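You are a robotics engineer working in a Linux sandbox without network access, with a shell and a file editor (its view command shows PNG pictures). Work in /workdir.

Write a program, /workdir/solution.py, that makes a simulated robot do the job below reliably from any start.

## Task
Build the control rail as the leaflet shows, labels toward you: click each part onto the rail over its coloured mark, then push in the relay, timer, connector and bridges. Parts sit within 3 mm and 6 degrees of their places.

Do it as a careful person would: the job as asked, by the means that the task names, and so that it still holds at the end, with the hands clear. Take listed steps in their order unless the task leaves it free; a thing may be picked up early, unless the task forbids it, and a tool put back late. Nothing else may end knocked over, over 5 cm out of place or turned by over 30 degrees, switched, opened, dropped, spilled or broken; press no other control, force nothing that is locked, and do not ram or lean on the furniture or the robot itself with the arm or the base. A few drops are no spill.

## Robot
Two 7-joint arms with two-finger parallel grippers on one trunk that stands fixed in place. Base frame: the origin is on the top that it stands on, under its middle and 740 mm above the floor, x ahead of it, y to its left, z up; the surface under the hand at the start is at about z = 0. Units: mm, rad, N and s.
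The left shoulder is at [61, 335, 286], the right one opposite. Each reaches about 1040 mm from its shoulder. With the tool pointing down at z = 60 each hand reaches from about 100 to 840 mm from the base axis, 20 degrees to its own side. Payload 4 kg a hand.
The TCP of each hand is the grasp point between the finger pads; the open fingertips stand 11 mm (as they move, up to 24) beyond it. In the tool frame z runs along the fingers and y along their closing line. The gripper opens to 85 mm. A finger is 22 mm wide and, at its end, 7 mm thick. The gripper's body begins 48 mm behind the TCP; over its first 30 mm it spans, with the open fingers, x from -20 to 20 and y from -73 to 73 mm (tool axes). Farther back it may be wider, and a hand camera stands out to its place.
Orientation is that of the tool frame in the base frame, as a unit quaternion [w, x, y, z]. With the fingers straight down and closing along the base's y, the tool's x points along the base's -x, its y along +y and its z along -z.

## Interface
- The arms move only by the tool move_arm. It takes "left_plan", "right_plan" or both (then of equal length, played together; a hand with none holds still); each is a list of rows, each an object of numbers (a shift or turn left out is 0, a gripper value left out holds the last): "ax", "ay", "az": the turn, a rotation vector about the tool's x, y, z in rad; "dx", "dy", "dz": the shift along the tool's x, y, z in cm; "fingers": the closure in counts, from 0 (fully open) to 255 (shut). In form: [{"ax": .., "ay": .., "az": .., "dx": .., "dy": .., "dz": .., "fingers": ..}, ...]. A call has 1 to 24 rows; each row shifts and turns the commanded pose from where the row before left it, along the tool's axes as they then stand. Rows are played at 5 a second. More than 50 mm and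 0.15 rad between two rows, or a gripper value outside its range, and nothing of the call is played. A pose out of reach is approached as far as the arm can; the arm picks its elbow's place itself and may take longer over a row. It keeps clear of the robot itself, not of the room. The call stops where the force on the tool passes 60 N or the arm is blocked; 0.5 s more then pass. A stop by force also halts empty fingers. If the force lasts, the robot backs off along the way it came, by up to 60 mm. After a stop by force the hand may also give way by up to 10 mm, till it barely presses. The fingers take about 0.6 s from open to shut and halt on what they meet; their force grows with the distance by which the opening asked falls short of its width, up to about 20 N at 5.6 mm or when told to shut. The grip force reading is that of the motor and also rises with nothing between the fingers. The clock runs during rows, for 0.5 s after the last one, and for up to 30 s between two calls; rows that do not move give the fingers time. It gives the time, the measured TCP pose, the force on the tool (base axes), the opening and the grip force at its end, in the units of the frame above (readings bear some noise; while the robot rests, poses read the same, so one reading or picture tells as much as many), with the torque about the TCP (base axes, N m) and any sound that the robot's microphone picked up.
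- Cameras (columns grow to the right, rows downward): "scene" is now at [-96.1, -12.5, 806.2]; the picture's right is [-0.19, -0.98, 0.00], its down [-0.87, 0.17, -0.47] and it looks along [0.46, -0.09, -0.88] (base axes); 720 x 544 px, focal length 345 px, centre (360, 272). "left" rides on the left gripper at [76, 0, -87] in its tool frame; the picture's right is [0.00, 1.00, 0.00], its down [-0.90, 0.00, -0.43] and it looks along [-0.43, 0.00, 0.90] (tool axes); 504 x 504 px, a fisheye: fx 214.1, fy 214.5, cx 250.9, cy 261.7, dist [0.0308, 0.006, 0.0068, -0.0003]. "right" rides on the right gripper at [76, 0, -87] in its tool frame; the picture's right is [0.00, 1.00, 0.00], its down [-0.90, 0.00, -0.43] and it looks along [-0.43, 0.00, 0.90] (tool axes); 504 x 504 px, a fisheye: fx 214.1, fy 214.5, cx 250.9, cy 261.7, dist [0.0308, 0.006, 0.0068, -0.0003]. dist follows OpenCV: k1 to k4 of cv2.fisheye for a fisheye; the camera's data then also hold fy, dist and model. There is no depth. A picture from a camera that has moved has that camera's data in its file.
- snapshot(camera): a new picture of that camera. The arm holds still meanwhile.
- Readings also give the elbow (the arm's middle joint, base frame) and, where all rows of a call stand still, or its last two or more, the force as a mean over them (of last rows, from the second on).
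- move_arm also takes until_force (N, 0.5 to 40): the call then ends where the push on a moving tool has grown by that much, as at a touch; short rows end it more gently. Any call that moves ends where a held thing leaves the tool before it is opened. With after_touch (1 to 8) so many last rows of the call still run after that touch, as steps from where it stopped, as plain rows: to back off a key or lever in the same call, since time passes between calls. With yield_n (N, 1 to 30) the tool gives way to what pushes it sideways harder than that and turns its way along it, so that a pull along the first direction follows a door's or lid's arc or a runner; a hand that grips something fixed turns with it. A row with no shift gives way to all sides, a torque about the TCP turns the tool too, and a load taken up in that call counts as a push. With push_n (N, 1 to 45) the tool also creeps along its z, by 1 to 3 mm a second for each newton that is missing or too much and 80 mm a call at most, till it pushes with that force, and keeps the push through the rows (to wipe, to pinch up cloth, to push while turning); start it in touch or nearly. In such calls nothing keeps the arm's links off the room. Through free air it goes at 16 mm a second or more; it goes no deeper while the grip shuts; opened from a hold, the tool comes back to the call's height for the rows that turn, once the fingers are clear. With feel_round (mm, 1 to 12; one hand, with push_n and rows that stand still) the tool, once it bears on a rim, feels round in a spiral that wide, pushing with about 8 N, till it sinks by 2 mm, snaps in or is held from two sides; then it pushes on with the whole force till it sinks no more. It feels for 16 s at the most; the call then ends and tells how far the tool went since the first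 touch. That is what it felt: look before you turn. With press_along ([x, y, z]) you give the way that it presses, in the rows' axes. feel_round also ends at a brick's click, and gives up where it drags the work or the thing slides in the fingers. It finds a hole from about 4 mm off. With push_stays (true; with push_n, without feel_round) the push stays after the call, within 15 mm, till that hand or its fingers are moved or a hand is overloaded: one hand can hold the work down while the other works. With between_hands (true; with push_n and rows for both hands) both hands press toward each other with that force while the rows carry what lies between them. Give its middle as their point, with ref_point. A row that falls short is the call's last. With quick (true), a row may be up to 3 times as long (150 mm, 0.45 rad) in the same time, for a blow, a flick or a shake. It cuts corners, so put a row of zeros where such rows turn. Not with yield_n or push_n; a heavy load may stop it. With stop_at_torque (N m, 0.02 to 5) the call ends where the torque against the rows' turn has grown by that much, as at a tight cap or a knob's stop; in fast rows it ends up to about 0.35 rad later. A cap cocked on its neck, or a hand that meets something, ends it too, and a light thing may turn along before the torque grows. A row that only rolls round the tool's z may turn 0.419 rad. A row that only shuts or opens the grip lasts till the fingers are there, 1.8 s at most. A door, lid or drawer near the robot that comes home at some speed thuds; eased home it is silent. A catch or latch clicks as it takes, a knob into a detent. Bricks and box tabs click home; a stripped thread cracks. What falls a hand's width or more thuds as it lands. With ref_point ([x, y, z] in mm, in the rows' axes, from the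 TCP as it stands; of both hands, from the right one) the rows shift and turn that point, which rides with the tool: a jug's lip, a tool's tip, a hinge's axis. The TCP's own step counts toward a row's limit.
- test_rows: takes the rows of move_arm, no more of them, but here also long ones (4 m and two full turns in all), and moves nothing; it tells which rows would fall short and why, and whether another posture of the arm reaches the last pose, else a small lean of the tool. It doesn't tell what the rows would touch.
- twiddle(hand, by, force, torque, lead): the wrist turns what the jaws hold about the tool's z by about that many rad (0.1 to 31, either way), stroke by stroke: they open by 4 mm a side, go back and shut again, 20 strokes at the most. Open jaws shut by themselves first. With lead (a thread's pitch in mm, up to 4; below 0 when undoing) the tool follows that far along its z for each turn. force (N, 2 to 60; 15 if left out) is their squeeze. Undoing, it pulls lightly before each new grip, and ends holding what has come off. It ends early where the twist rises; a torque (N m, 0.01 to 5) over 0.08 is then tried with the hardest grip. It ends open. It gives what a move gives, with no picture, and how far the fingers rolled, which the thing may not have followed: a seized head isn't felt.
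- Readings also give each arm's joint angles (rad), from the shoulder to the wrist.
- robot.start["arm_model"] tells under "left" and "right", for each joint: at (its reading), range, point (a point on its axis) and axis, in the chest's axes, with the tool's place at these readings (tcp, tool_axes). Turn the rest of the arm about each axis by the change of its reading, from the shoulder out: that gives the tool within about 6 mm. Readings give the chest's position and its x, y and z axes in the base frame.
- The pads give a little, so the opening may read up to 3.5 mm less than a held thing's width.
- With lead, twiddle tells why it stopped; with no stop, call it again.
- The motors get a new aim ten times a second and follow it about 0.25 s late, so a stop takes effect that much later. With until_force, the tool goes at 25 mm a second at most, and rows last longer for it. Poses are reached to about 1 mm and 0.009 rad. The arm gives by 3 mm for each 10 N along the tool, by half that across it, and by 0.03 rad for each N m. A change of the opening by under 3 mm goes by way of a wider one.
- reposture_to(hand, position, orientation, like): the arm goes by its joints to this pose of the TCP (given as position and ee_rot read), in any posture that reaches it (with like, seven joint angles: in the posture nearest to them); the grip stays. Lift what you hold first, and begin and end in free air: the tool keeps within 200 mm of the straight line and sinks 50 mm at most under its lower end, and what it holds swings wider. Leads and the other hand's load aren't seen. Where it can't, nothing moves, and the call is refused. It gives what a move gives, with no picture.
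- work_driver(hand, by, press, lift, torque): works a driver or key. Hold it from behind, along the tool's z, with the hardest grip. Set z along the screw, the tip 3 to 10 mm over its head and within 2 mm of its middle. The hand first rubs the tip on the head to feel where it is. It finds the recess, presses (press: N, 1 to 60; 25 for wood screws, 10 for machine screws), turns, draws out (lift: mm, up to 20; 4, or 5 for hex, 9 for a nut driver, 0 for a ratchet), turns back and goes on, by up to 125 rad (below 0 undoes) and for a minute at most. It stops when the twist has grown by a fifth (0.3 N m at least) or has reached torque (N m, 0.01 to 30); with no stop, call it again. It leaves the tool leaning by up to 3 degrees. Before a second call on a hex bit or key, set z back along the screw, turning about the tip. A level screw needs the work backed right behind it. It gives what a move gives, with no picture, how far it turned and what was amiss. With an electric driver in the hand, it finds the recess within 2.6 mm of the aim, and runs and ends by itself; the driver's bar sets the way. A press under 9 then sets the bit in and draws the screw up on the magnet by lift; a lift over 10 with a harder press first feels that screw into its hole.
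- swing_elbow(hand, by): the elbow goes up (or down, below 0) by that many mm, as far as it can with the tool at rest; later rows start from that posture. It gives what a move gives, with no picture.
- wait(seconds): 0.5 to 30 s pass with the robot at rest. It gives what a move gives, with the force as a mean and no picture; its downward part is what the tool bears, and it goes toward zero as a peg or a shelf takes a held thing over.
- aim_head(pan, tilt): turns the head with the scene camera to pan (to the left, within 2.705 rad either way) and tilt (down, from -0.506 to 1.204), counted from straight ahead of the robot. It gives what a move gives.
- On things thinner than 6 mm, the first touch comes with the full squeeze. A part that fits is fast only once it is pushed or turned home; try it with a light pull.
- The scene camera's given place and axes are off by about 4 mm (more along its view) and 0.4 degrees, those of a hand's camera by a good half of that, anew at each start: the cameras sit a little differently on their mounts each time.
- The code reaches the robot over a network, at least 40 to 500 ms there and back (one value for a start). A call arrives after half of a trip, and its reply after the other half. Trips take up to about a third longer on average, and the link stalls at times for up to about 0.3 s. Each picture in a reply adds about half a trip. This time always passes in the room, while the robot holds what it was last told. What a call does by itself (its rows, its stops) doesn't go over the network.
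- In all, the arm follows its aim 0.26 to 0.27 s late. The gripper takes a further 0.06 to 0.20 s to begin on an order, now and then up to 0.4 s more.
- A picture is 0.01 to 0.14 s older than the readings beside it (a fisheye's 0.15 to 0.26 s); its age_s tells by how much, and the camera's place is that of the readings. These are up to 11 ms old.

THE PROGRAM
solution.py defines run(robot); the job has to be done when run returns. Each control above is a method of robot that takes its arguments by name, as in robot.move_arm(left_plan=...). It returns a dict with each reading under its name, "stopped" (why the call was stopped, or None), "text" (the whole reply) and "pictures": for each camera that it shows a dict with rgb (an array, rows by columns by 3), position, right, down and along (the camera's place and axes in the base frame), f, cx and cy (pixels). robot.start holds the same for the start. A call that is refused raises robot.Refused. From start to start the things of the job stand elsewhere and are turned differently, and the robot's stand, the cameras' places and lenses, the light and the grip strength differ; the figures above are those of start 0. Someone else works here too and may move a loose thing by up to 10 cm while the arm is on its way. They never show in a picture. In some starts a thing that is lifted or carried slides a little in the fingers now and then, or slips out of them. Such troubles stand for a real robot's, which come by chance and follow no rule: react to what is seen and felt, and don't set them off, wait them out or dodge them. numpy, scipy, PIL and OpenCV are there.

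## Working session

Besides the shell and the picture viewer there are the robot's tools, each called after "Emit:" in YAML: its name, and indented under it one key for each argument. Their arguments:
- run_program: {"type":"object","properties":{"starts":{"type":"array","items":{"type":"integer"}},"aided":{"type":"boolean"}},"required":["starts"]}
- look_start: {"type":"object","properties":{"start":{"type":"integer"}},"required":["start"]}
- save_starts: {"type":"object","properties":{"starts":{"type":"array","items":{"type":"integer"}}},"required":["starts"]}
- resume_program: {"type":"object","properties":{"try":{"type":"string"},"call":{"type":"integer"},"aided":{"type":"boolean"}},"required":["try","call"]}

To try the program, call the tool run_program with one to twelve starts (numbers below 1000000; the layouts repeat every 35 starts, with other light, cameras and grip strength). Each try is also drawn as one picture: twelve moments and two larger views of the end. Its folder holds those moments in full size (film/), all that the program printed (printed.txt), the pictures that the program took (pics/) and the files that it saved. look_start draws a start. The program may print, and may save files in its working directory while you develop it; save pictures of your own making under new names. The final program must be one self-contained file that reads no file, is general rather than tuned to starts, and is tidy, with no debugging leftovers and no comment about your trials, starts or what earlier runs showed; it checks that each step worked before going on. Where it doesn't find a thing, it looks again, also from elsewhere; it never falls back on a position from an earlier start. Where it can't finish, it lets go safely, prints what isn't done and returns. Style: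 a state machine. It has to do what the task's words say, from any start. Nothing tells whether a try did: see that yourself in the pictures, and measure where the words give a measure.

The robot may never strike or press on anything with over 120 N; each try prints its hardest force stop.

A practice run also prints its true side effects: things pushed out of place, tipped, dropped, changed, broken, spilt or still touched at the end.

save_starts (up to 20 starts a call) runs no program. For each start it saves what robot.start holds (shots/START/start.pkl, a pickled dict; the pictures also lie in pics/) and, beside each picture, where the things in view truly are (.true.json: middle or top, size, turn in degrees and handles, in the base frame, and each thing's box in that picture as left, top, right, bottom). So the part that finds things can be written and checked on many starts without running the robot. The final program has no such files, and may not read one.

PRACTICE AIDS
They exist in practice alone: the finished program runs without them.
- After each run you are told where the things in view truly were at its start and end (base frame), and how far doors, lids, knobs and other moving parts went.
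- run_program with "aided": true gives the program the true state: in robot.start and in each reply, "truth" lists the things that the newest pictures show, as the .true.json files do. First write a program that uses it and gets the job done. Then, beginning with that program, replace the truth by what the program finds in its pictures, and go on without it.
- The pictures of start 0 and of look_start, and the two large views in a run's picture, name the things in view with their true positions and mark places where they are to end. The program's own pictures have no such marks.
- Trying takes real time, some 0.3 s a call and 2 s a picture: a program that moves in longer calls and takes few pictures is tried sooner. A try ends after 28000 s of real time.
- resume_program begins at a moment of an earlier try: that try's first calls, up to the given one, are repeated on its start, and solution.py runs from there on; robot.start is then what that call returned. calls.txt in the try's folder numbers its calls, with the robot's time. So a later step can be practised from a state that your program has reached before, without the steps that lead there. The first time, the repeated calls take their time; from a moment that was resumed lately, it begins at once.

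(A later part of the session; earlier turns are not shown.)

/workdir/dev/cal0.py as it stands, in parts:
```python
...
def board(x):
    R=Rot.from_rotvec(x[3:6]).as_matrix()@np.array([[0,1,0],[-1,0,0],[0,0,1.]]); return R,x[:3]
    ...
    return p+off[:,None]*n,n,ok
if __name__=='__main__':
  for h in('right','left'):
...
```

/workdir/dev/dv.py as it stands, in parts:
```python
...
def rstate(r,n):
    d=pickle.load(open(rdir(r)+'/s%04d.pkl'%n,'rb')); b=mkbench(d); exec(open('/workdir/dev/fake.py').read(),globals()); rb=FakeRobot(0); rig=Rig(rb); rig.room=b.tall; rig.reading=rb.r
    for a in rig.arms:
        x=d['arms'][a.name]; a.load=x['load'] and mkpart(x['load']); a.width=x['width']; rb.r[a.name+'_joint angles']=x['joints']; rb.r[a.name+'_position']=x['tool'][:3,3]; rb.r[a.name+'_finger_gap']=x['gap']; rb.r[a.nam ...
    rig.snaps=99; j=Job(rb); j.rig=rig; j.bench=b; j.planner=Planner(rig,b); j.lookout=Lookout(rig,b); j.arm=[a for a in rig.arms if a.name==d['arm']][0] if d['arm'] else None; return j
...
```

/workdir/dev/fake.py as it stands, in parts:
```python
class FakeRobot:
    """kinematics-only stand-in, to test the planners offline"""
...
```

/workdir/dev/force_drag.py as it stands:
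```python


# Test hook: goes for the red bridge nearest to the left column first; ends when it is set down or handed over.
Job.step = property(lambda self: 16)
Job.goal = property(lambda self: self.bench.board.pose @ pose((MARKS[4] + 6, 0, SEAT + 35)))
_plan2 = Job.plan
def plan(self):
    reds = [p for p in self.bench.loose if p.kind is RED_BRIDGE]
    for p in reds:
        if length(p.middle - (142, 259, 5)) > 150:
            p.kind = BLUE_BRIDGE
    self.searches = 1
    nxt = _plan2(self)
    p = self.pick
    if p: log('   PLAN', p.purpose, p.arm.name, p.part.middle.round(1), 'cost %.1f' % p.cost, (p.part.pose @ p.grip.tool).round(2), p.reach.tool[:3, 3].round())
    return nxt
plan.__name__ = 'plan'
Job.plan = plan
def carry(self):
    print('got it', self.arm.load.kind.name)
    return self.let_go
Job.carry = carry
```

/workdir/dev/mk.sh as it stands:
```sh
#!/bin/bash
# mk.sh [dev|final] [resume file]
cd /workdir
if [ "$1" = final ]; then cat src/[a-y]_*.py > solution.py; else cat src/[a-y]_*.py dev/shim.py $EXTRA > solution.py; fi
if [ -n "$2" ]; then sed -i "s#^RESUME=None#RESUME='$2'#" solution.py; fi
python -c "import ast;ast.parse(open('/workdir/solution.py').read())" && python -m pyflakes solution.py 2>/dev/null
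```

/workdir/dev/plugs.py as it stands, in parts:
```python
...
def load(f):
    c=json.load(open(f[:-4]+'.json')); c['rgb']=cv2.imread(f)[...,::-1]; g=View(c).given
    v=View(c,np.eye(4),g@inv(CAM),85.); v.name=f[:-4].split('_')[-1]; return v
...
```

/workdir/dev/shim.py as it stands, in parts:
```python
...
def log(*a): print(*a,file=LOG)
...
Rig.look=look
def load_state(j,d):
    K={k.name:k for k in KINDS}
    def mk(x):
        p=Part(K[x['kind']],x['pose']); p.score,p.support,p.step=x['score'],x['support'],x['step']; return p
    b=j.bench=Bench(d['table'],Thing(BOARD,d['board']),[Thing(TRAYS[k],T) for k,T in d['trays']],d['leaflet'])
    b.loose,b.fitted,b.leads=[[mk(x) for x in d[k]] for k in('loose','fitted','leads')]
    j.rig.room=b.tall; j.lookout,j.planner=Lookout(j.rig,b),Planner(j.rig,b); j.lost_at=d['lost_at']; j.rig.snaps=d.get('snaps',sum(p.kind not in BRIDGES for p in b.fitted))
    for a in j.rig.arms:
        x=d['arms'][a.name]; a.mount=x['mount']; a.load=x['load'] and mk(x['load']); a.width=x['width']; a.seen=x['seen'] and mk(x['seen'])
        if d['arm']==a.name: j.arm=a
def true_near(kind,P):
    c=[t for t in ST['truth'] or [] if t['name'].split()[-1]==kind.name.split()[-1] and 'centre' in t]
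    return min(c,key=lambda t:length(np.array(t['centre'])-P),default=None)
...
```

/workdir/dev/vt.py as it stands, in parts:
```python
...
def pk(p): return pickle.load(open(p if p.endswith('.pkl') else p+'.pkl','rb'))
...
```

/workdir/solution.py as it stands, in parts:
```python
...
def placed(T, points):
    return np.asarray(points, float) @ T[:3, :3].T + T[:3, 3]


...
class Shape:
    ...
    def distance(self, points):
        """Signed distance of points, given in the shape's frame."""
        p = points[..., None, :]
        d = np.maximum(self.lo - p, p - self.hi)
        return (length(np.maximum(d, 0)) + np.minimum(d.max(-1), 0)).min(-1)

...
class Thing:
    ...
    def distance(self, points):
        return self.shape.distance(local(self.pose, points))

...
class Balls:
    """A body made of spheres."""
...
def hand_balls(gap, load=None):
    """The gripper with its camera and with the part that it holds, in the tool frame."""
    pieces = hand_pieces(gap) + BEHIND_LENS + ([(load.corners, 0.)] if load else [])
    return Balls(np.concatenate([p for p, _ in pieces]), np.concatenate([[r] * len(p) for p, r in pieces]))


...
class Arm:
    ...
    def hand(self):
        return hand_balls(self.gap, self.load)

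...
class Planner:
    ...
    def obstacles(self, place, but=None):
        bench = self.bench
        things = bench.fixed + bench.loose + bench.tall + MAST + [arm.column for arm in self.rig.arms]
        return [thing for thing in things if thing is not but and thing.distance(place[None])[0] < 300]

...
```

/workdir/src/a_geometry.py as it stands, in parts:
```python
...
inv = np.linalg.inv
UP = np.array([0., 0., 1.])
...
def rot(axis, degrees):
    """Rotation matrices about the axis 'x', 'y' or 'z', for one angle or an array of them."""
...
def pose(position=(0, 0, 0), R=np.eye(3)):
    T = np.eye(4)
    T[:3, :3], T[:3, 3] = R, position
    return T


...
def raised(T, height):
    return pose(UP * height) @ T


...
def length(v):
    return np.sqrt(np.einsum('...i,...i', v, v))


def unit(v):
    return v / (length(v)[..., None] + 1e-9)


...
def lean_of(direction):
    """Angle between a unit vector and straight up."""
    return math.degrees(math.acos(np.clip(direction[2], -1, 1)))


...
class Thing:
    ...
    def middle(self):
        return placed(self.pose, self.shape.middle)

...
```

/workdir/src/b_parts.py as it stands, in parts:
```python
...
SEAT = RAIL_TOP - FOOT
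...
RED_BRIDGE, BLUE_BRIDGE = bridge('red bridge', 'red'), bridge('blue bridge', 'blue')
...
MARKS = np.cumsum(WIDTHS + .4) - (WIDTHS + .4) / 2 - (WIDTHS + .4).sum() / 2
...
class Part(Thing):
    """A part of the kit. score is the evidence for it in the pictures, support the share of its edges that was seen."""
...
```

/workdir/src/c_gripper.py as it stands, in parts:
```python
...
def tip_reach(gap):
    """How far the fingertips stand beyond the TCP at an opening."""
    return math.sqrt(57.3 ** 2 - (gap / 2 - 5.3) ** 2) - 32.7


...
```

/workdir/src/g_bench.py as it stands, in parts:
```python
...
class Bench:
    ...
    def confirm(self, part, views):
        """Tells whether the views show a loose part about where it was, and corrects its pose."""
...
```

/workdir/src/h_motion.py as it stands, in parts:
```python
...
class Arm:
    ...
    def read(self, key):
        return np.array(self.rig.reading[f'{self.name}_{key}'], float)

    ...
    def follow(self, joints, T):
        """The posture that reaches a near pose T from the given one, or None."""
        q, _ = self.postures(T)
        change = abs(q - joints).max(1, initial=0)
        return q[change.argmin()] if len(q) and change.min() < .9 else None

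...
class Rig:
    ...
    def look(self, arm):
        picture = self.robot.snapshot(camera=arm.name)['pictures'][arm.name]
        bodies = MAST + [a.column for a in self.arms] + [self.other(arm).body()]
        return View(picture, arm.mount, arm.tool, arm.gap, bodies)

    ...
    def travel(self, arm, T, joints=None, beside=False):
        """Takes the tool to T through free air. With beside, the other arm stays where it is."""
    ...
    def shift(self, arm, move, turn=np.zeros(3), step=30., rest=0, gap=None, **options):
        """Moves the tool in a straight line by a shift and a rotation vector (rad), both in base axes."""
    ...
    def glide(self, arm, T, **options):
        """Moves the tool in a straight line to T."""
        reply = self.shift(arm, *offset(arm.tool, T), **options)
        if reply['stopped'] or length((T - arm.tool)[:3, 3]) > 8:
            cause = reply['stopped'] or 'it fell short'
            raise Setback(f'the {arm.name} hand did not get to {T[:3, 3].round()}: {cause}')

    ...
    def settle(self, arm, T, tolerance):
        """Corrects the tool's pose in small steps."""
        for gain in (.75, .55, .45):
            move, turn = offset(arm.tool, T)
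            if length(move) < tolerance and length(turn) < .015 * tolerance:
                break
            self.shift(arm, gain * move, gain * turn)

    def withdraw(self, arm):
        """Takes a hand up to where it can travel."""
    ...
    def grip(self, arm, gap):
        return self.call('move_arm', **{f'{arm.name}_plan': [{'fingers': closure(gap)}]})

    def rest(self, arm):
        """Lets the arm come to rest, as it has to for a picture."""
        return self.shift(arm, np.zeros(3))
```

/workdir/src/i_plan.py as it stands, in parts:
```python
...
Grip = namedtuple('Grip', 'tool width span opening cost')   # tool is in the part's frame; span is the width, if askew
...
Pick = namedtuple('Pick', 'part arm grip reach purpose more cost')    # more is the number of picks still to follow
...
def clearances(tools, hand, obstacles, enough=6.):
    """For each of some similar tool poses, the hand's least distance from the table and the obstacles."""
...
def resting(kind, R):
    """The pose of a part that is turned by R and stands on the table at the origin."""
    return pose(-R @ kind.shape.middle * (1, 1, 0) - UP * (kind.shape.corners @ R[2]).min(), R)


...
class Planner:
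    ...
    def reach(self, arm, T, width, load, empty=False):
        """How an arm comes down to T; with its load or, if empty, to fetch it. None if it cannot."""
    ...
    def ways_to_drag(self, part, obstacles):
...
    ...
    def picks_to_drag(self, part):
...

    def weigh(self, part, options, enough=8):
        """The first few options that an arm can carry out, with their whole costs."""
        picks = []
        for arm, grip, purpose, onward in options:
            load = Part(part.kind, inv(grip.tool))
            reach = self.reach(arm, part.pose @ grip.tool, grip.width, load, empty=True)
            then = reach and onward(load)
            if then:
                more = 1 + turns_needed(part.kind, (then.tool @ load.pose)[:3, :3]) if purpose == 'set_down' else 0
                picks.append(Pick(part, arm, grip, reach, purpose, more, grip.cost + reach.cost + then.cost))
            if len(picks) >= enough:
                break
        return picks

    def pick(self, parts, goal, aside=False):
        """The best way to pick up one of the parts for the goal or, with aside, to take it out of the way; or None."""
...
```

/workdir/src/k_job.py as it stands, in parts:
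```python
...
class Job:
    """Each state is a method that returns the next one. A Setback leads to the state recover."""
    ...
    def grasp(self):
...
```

```bash
cd /workdir && cp final_v3.py solution.py && grep -nE "^(plan|approach|grasp|drag|set_down|hand_over|carry|search|recover|SETBACK|BUG|   PLAN|   PICK)" runs/045_start3532/log.txt | cut -c1-190 | head -60; grep -c . runs/045_start3532/log.txt; grep -E "^(plan|approach|grasp|drag|set_down|hand_over|carry|search|recover|SETBACK|BUG)" runs/045_start3532/log.txt | awk '{print $1}' | sort | uniq -c
```

```text
73:plan red bridge cpu 23
74:   PLAN set_down right [142.  259.4   4.2] cost 7.1 [[  0.79  -0.57  -0.21 141.93]
78:approach red bridge cpu 25
84:grasp red bridge cpu 25
85:   PICK [141. 258.   4.] up 90 right set_down tip [-1.9  0.5 19.5] w 16 44.73432425341258 lean 15 cost 7.1 seen 0.55 111
92:set_down red bridge cpu 25
100:plan red bridge cpu 26
101:   PLAN set_down right [141.5 258.    4.2] cost 7.1 [[  0.77  -0.6   -0.21 141.24]
105:search red bridge cpu 26
175:plan red bridge cpu 32
176:   PLAN set_down right [141.5 258.    4.2] cost 7.1 [[  0.77  -0.6   -0.21 141.24]
180:search red bridge cpu 32
249:plan red bridge cpu 40
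250:   PLAN set_down right [141.5 258.    4.2] cost 7.1 [[  0.77  -0.6   -0.21 141.24]
254:search red bridge cpu 40
324:plan red bridge cpu 47
325:   PLAN set_down right [141.5 258.    4.2] cost 7.1 [[  0.77  -0.6   -0.21 141.24]
329:search red bridge cpu 47
397:plan red bridge cpu 53
398:   PLAN set_down right [141.5 258.    4.2] cost 7.1 [[  0.77  -0.6   -0.21 141.24]
402:search red bridge cpu 53
472:plan red bridge cpu 59
473:   PLAN set_down right [141.5 258.    4.2] cost 7.1 [[  0.77  -0.6   -0.21 141.24]
477:search red bridge cpu 59
546:plan red bridge cpu 64
547:   PLAN set_down right [141.5 258.    4.2] cost 7.1 [[  0.77  -0.6   -0.21 141.24]
551:search red bridge cpu 64
621:plan red bridge cpu 70
622:   PLAN set_down right [141.5 258.    4.2] cost 7.1 [[  0.77  -0.6   -0.21 141.24]
626:search red bridge cpu 70
695:plan red bridge cpu 76
696:   PLAN set_down right [141.5 258.    4.2] cost 7.1 [[  0.77  -0.6   -0.21 141.24]
700:search red bridge cpu 76
769:plan red bridge cpu 82
770:   PLAN set_down right [141.5 258.    4.2] cost 7.1 [[  0.77  -0.6   -0.21 141.24]
774:search red bridge cpu 82
844:plan red bridge cpu 88
845:   PLAN set_down right [141.5 258.    4.2] cost 7.1 [[  0.77  -0.6   -0.21 141.24]
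849:search red bridge cpu 88
918:plan red bridge cpu 94
919:   PLAN set_down right [141.5 258.    4.2] cost 7.1 [[  0.77  -0.6   -0.21 141.24]
923:search red bridge cpu 94
991:plan red bridge cpu 100
992:   PLAN set_down right [141.5 258.    4.2] cost 7.1 [[  0.77  -0.6   -0.21 141.24]
996:search red bridge cpu 100
1066:plan red bridge cpu 105
1067:   PLAN set_down right [141.5 258.    4.2] cost 7.1 [[  0.77  -0.6   -0.21 141.24]
1071:search red bridge cpu 105
1140:plan red bridge cpu 111
1141:   PLAN set_down right [141.5 258.    4.2] cost 7.1 [[  0.77  -0.6   -0.21 141.24]
1145:search red bridge cpu 111
1215:plan red bridge cpu 116
1216:   PLAN set_down right [141.5 258.    4.2] cost 7.1 [[  0.77  -0.6   -0.21 141.24]
1220:search red bridge cpu 116
1289:plan red bridge cpu 122
1290:   PLAN set_down right [141.5 258.    4.2] cost 7.1 [[  0.77  -0.6   -0.21 141.24]
1294:search red bridge cpu 122
1364:plan red bridge cpu 127
1365:   PLAN set_down right [141.5 258.    4.2] cost 7.1 [[  0.77  -0.6   -0.21 141.24]
1369:search red bridge cpu 127
2263
      1 approach
      1 grasp
     31 plan
     29 search
      1 set_down
```

```bash
cd /workdir && cat dev/dv.py | head -20; sed -n 1,60p dev/fake.py; ls runs/045_start3532/s0*.pkl | head -3; sed -n 60,104p runs/045_start3532/log.txt | cut -c1-170
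```

```text
import sys,glob,pickle,json,os,time
import numpy as np
np.set_printoptions(precision=2,suppress=True,linewidth=170)
sys.path.insert(0,'/workdir/dev')
import vt
from vt import sheet,gain
for f in sorted(glob.glob('/workdir/src/[a-y]_*.py')): exec(compile(open(f).read(),f,'exec'),globals())
def oldview(p,mount=np.eye(4)):
    c=vt.pk(p if p[0]=='/' else '/workdir/runs/'+p); v=View(c,mount,pose(c['tcp'],c['R']),c['gap']); v.c=c; return v
def crop(v,P,w,n=420,g=1.5):
    k=n/w; o=v.project(np.array(P,float))-w/2; M=np.float32([[k,0,-o[0]*k],[0,k,-o[1]*k]])
    im=cv2.warpAffine(v.rgb,M,(n,n),flags=cv2.INTER_CUBIC); fr=cv2.warpAffine(v.free*255,M,(n,n))>127
    im=(255*np.clip(im/255.*g,0,1)**.8).astype(np.uint8); im[~fr,2]=np.minimum(im[~fr,2].astype(int)+50,255)
    return im,(lambda uv:(uv-o)*k)
def over(v,things,P=None,w=None,n=420,g=1.5,blockers=(),text=None,flip=True):
    if not isinstance(things,list): things=[things]
    if P is None: P=things[0].middle
    if w is None: w=2.5*things[0].shape.radius*v.focal[0]/length(P-v.eye)
    im,f=crop(v,P,w,n,g)
    for k,t in enumerate(things):
class FakeRobot:
    """kinematics-only stand-in, to test the planners offline"""
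    class Refused(Exception): pass
    def __init__(s,n):
        s.start=start(n); s.r={k:v for k,v in s.start.items() if k!='pictures'}; s.n=0; s.r['text']=''; s.r['stopped']=None
    def reposture_to(s,hand,position,orientation,like):
        s.r['time']+=abs(np.array(like)-s.r[hand+'_joint angles']).max()/.33+1
        s.r[hand+'_position']=position; s.r[hand+'_ee_rot']=orientation; s.r[hand+'_joint angles']=like; return s.r
    def move_arm(s,**k): s.r['time']+=.7; return s.r
    def snapshot(s,camera):
        p=dict(s.start['pictures'][camera]); q=lambda r:pose(r[camera+'_position'],Rotation.from_quat(np.roll(r[camera+'_ee_rot'],-1)).as_matrix())
        D=q(s.r)@inv(q(s.start)); p['position']=placed(D,p['position'])
        for k in('right','down','along'): p[k]=D[:3,:3]@p[k]
        return {'pictures':{camera:p}}
runs/045_start3532/s0069.pkl
runs/045_start3532/s0080.pkl
runs/045_start3532/s0087.pkl
   57 111s repo l   [235.6 234.3 194.9] F [ 0.3 -0.7 -0.2] g 85.0 0.0 
   58 112s move l 1x[0.0 0.0 0.0]  [235.9 234.6 194.8] F [ 0.6 -0.2  0.2] g 85.0 0.1 
   view 19 left
   60 118s repo l   [120.4 526.3 194.9] F [-0.5 -0.1  0. ] g 85.0 0.1 
   61 118s move l 1x[0.0 0.0 0.0]  [120.6 526.3 195.2] F [-0.4  0.2 -0.6] g 85.0 0.1 
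   view 20 left
   63 125s repo l   [ 53.  547.  194.6] F [ 0.7  0.8 -0.9] g 85.0 0.0 
   64 126s move l 1x[0.0 0.0 0.0]  [ 53.1 547.  194.6] F [ 0.4  0.5 -0.4] g 85.0 0.1 
   view 21 left
   66 132s repo l   [315.2 369.1 196.6] F [-0.5  0.   0.2] g 85.0 0.2 
   67 139s repo l   [138.7  39.1 195.2] F [0.7 0.4 0. ] g 85.0 0.1 
   68 140s move l 1x[0.0 0.0 0.0]  [138.9  39.2 195. ] F [-0.2 -1.1 -0.3] g 85.0 0.0 
   view 22 left
plan red bridge cpu 23
   PLAN set_down right [142.  259.4   4.2] cost 7.1 [[  0.79  -0.57  -0.21 141.93]
 [ -0.55  -0.82   0.15 253.44]
 [ -0.26   0.    -0.97  28.4 ]
 [  0.     0.     0.     1.  ]] [142. 253.  28.]
approach red bridge cpu 25
   70 159s repo l   [420.8 330.1 291. ] F [ 0.8  0.4 -0.1] g 85.0 0.0 
   71 163s repo r   [ 464.5 -268.6  185.3] F [-0.1  0.2  0.2] g 85.3 0.0 
   72 167s repo r   [140.9 253.2 112.3] F [ 0.5 -0.1  1.1] g 85.3 0.1 
   73 168s move r 1x[0.0 0.0 0.0]  [141.4 253.3 112.7] F [-1.5 -0.4  0.2] g 85.3 0.1 
   view 23 right
grasp red bridge cpu 25
   PICK [141. 258.   4.] up 90 right set_down tip [-1.9  0.5 19.5] w 16 44.73432425341258 lean 15 cost 7.1 seen 0.55 111
   75 172s move r 3x[19.5 1.2 70.6] f121 {'until_force': 8} [141.1 251.8  40. ] F [ 0.2 -0.6  0.6] g 45.2 0.0 
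   76 173s move r 3x[2.2 -0.3 8.3] {'until_force': 6} [141.6 252.8  30.4] F [-0.3 -0.1 -0.2] g 45.2 0.1 
   77 174s move r 1x[0.7 0.9 1.9]  [141.4 251.5  28. ] F [-0.6 -0.7  0.1] g 45.2 0.0 
   78 176s move r 1x[0.0 0.0 0.0] f255  [141.7 252.8  31.7] F [ 1.3 -0.4  4.8] g 17.0 36.8 
   79 178s move r 4x[-5.8 0.0 -21.2]  [140.3 251.9  51.9] F [-0.4 -0.6  0.8] g 17.0 36.9 
   80 179s move r 5x[-20.8 0.0 -76.1]  [141.  251.  128.8] F [ 0.5 -0.2 -0.4] g 17.0 37.1 
set_down red bridge cpu 25
   81 183s repo r   [252.9 -92.4 158.5] F [ 0.3  0.1 -0.4] g 17.0 36.6 
   82 187s repo r   [ 580.3 -343.7  130.3] F [ 0.3 -0.1 -0.4] g 17.0 36.8 
   83 191s move r 3x[22.9 0.1 82.4] {'until_force': 5} [ 578.8 -346.1   46.7] F [ 0.1 -0.8  0.2] g 17.0 36.7 
   84 194s move r 20x[6.3 -0.2 23.2] {'until_force': 2.5} [ 581.3 -344.8   31.5] F [-0.6  0.   0.3] g 17.0 36.1 stopped in row 13 (right hand): the force on the tool chan
   85 195s move r 1x[0.0 0.0 0.0] f168  [ 581.3 -344.8   31.5] F [-0.8 -0.6 -0.3] g 28.9 0.0 
   86 197s move r 4x[-5.8 -0.0 -21.2]  [ 580.6 -343.5   54. ] F [-0.5  0.   0.3] g 28.9 0.0 
   87 199s move r 5x[-18.6 -0.0 -68.6]  [ 580.2 -343.5  125. ] F [-0.3  0.2 -0.1] g 28.9 0.0 
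plan red bridge cpu 26
   PLAN set_down right [141.5 258.    4.2] cost 7.1 [[  0.77  -0.6   -0.21 141.24]
 [ -0.58  -0.8    0.16 252.01]
 [ -0.26   0.    -0.97  28.4 ]
 [  0.     0.     0.     1.  ]] [142. 253.  28.]
```

```bash
cd /workdir && sed -n 20,60p dev/dv.py | grep -n "def " ; cat > dev/off_drag.py <<'EOF'
from dv import *
exec(open('/workdir/dev/fake.py').read())
src=open('/workdir/dev/shim.py').read()
exec(src[src.index('def load_state'):src.index('def true_near')])
d=pickle.load(open('/workdir/runs/045_start3532/s0069.pkl','rb'))
def job():
    j=Job(FakeRobot(0)); load_state(j,d); j.bench.loose=[]; j.bench.leads=[]; return j
def lying(kind,x,y,yaw,R=rot('x',90),z=0): return Part(kind,pose((x,y,z))@resting(kind,rot('z',yaw)@R))
if __name__=='__main__':
    j=job(); goal=j.bench.board.pose@pose((MARKS[4]+6,0,SEAT+35))
    print('trays',[t.middle.round() for t in j.bench.trays],'board',j.bench.board.middle.round(),'leaflet',j.bench.tall[1].middle.round())
    for x,y in ((109,318),(114,317),(120,316),(128,314),(100,-300),(95,0),(60,45),(60,275)):
        for yaw in (-49,41,131,221):
            p=lying(RED_BRIDGE,x,y,yaw); j.bench.loose=[p]
            t=time.time(); pk=j.planner.pick([p],goal); t1=time.time()
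            ds=list(j.planner.picks_to_drag(p)); b=min(ds,key=lambda q:q.cost,default=None)
            s=''
            if b:
                T=p.pose@b.grip.tool; s='%s lean %.0f cost %.1f/%.1f way %s tcp %s'%(b.arm.name,lean_of(-T[:3,2]),b.grip.cost,b.cost,(b.reach.tool-T)[:2,3].round(),T[:3,3].round())
            print((x,y),yaw,'pick',pk and pk.purpose,'%.1fs'%(t1-t),'drags',len(ds),'%.1fs'%(time.time()-t1),s,flush=True)
EOF
cd dev && timeout 560 python off_drag.py
```

```text
7:def truths(s):
12:def start(s): return pickle.load(open('/workdir/shots/%d/start.pkl'%s,'rb'))
13:def mkview(c,mount=None):
17:def dataset(s):
24:def rect(v,T,w,h,res,z=0):
27:def nearest(V,P,n=3):
31:def true_part(t):
37:def bench_of(s):
trays [array([ 281., -302.,    8.]), array([341., 269.,   8.])] board [310. -22.  25.] leaflet [643.  16.  57.]
(109, 318) -49 pick None 1.8s drags 0 2.2s 
(109, 318) 41 pick None 1.6s drags 46 2.8s left lean 45 cost 2.9/3.0 way [ 47. -17.] tcp [132. 312.  31.]
(109, 318) 131 pick None 1.6s drags 44 2.3s left lean 45 cost 3.0/3.1 way [50.  0.] tcp [135. 316.  31.]
(109, 318) 221 pick None 1.1s drags 0 1.4s 
(114, 317) -49 pick None 1.0s drags 42 1.9s left lean 45 cost 3.1/3.2 way [ 47. -17.] tcp [132. 308.  31.]
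(114, 317) 41 pick None 1.0s drags 65 2.0s left lean 45 cost 2.3/2.4 way [ 47. -17.] tcp [132. 311.  31.]
(114, 317) 131 pick None 1.0s drags 60 2.0s left lean 45 cost 2.4/2.5 way [ 47. -17.] tcp [135. 315.  31.]
(114, 317) 221 pick None 1.1s drags 20 1.8s left lean 45 cost 3.3/3.4 way [50.  0.] tcp [133. 320.  31.]
(120, 316) -49 pick set_down 1.9s drags 69 2.5s left lean 45 cost 2.4/2.5 way [ 47. -17.] tcp [133. 308.  31.]
(120, 316) 41 pick None 1.1s drags 67 2.1s left lean 45 cost 2.0/2.1 way [ 47. -17.] tcp [138. 310.  31.]
(120, 316) 131 pick set_down 1.5s drags 67 2.1s left lean 45 cost 2.0/2.1 way [ 47. -17.] tcp [135. 314.  31.]
(120, 316) 221 pick None 1.1s drags 60 2.1s left lean 45 cost 2.4/2.6 way [ 47. -17.] tcp [134. 314.  31.]
(128, 314) -49 pick set_down 1.3s drags 74 2.3s left lean 45 cost 2.0/2.1 way [ 38. -32.] tcp [135. 307.  31.]
(128, 314) 41 pick set_down 0.6s drags 74 2.4s left lean 45 cost 2.0/2.1 way [ 38. -32.] tcp [139. 305.  31.]
(128, 314) 131 pick set_down 1.5s drags 74 2.1s left lean 45 cost 2.0/2.1 way [ 38. -32.] tcp [139. 311.  31.]
(128, 314) 221 pick set_down 1.4s drags 72 2.1s left lean 45 cost 2.0/2.1 way [ 38. -32.] tcp [138. 312.  31.]
(100, -300) -49 pick None 1.1s drags 0 1.4s 
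(100, -300) 41 pick None 1.0s drags 18 1.5s right lean 45 cost 3.6/3.8 way [25. 43.] tcp [ 124. -296.   31.]
(100, -300) 131 pick None 1.0s drags 25 1.6s right lean 45 cost 3.1/3.3 way [25. 43.] tcp [ 122. -291.   31.]
(100, -300) 221 pick None 1.0s drags 16 1.4s right lean 45 cost 4.4/4.6 way [25. 43.] tcp [ 108. -277.   31.]
(95, 0) -49 pick set_down 1.0s drags 84 2.4s left lean 45 cost 2.0/2.1 way [47. 17.] tcp [ 99. -10.  31.]
(95, 0) 41 pick set_down 1.0s drags 92 2.4s left lean 45 cost 2.0/2.1 way [47. 17.] tcp [105. -15.  31.]
(95, 0) 131 pick set_down 1.1s drags 90 2.5s left lean 45 cost 2.0/2.1 way [47. 17.] tcp [103. -11.  31.]
(95, 0) 221 pick set_down 1.0s drags 84 2.5s left lean 45 cost 2.0/2.1 way [47. 17.] tcp [102.  -6.  31.]
(60, 45) -49 pick None 1.6s drags 20 2.3s right lean 45 cost 2.0/2.2 way [25. 43.] tcp [67. 50. 31.]
(60, 45) 41 pick set_down 1.3s drags 37 2.3s right lean 45 cost 2.0/2.1 way [25. 43.] tcp [74. 50. 31.]
(60, 45) 131 pick set_down 2.0s drags 37 2.3s right lean 45 cost 2.0/2.2 way [25. 43.] tcp [78. 50. 31.]
(60, 45) 221 pick set_down 1.5s drags 34 2.3s right lean 45 cost 2.0/2.2 way [25. 43.] tcp [69. 53. 31.]
(60, 275) -49 pick None 1.0s drags 40 3.2s left lean 45 cost 2.7/2.9 way [  9. -49.] tcp [ 60. 253.  31.]
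(60, 275) 41 pick None 1.6s drags 40 3.6s left lean 45 cost 2.6/2.7 way [  9. -49.] tcp [ 70. 255.  31.]
(60, 275) 131 pick None 1.6s drags 12 1.8s left lean 45 cost 3.6/3.7 way [  9. -49.] tcp [ 70. 256.  31.]
(60, 275) 221 pick None 1.0s drags 14 2.0s left lean 45 cost 6.2/6.4 way [  9. -49.] tcp [ 58. 257.  31.]
```

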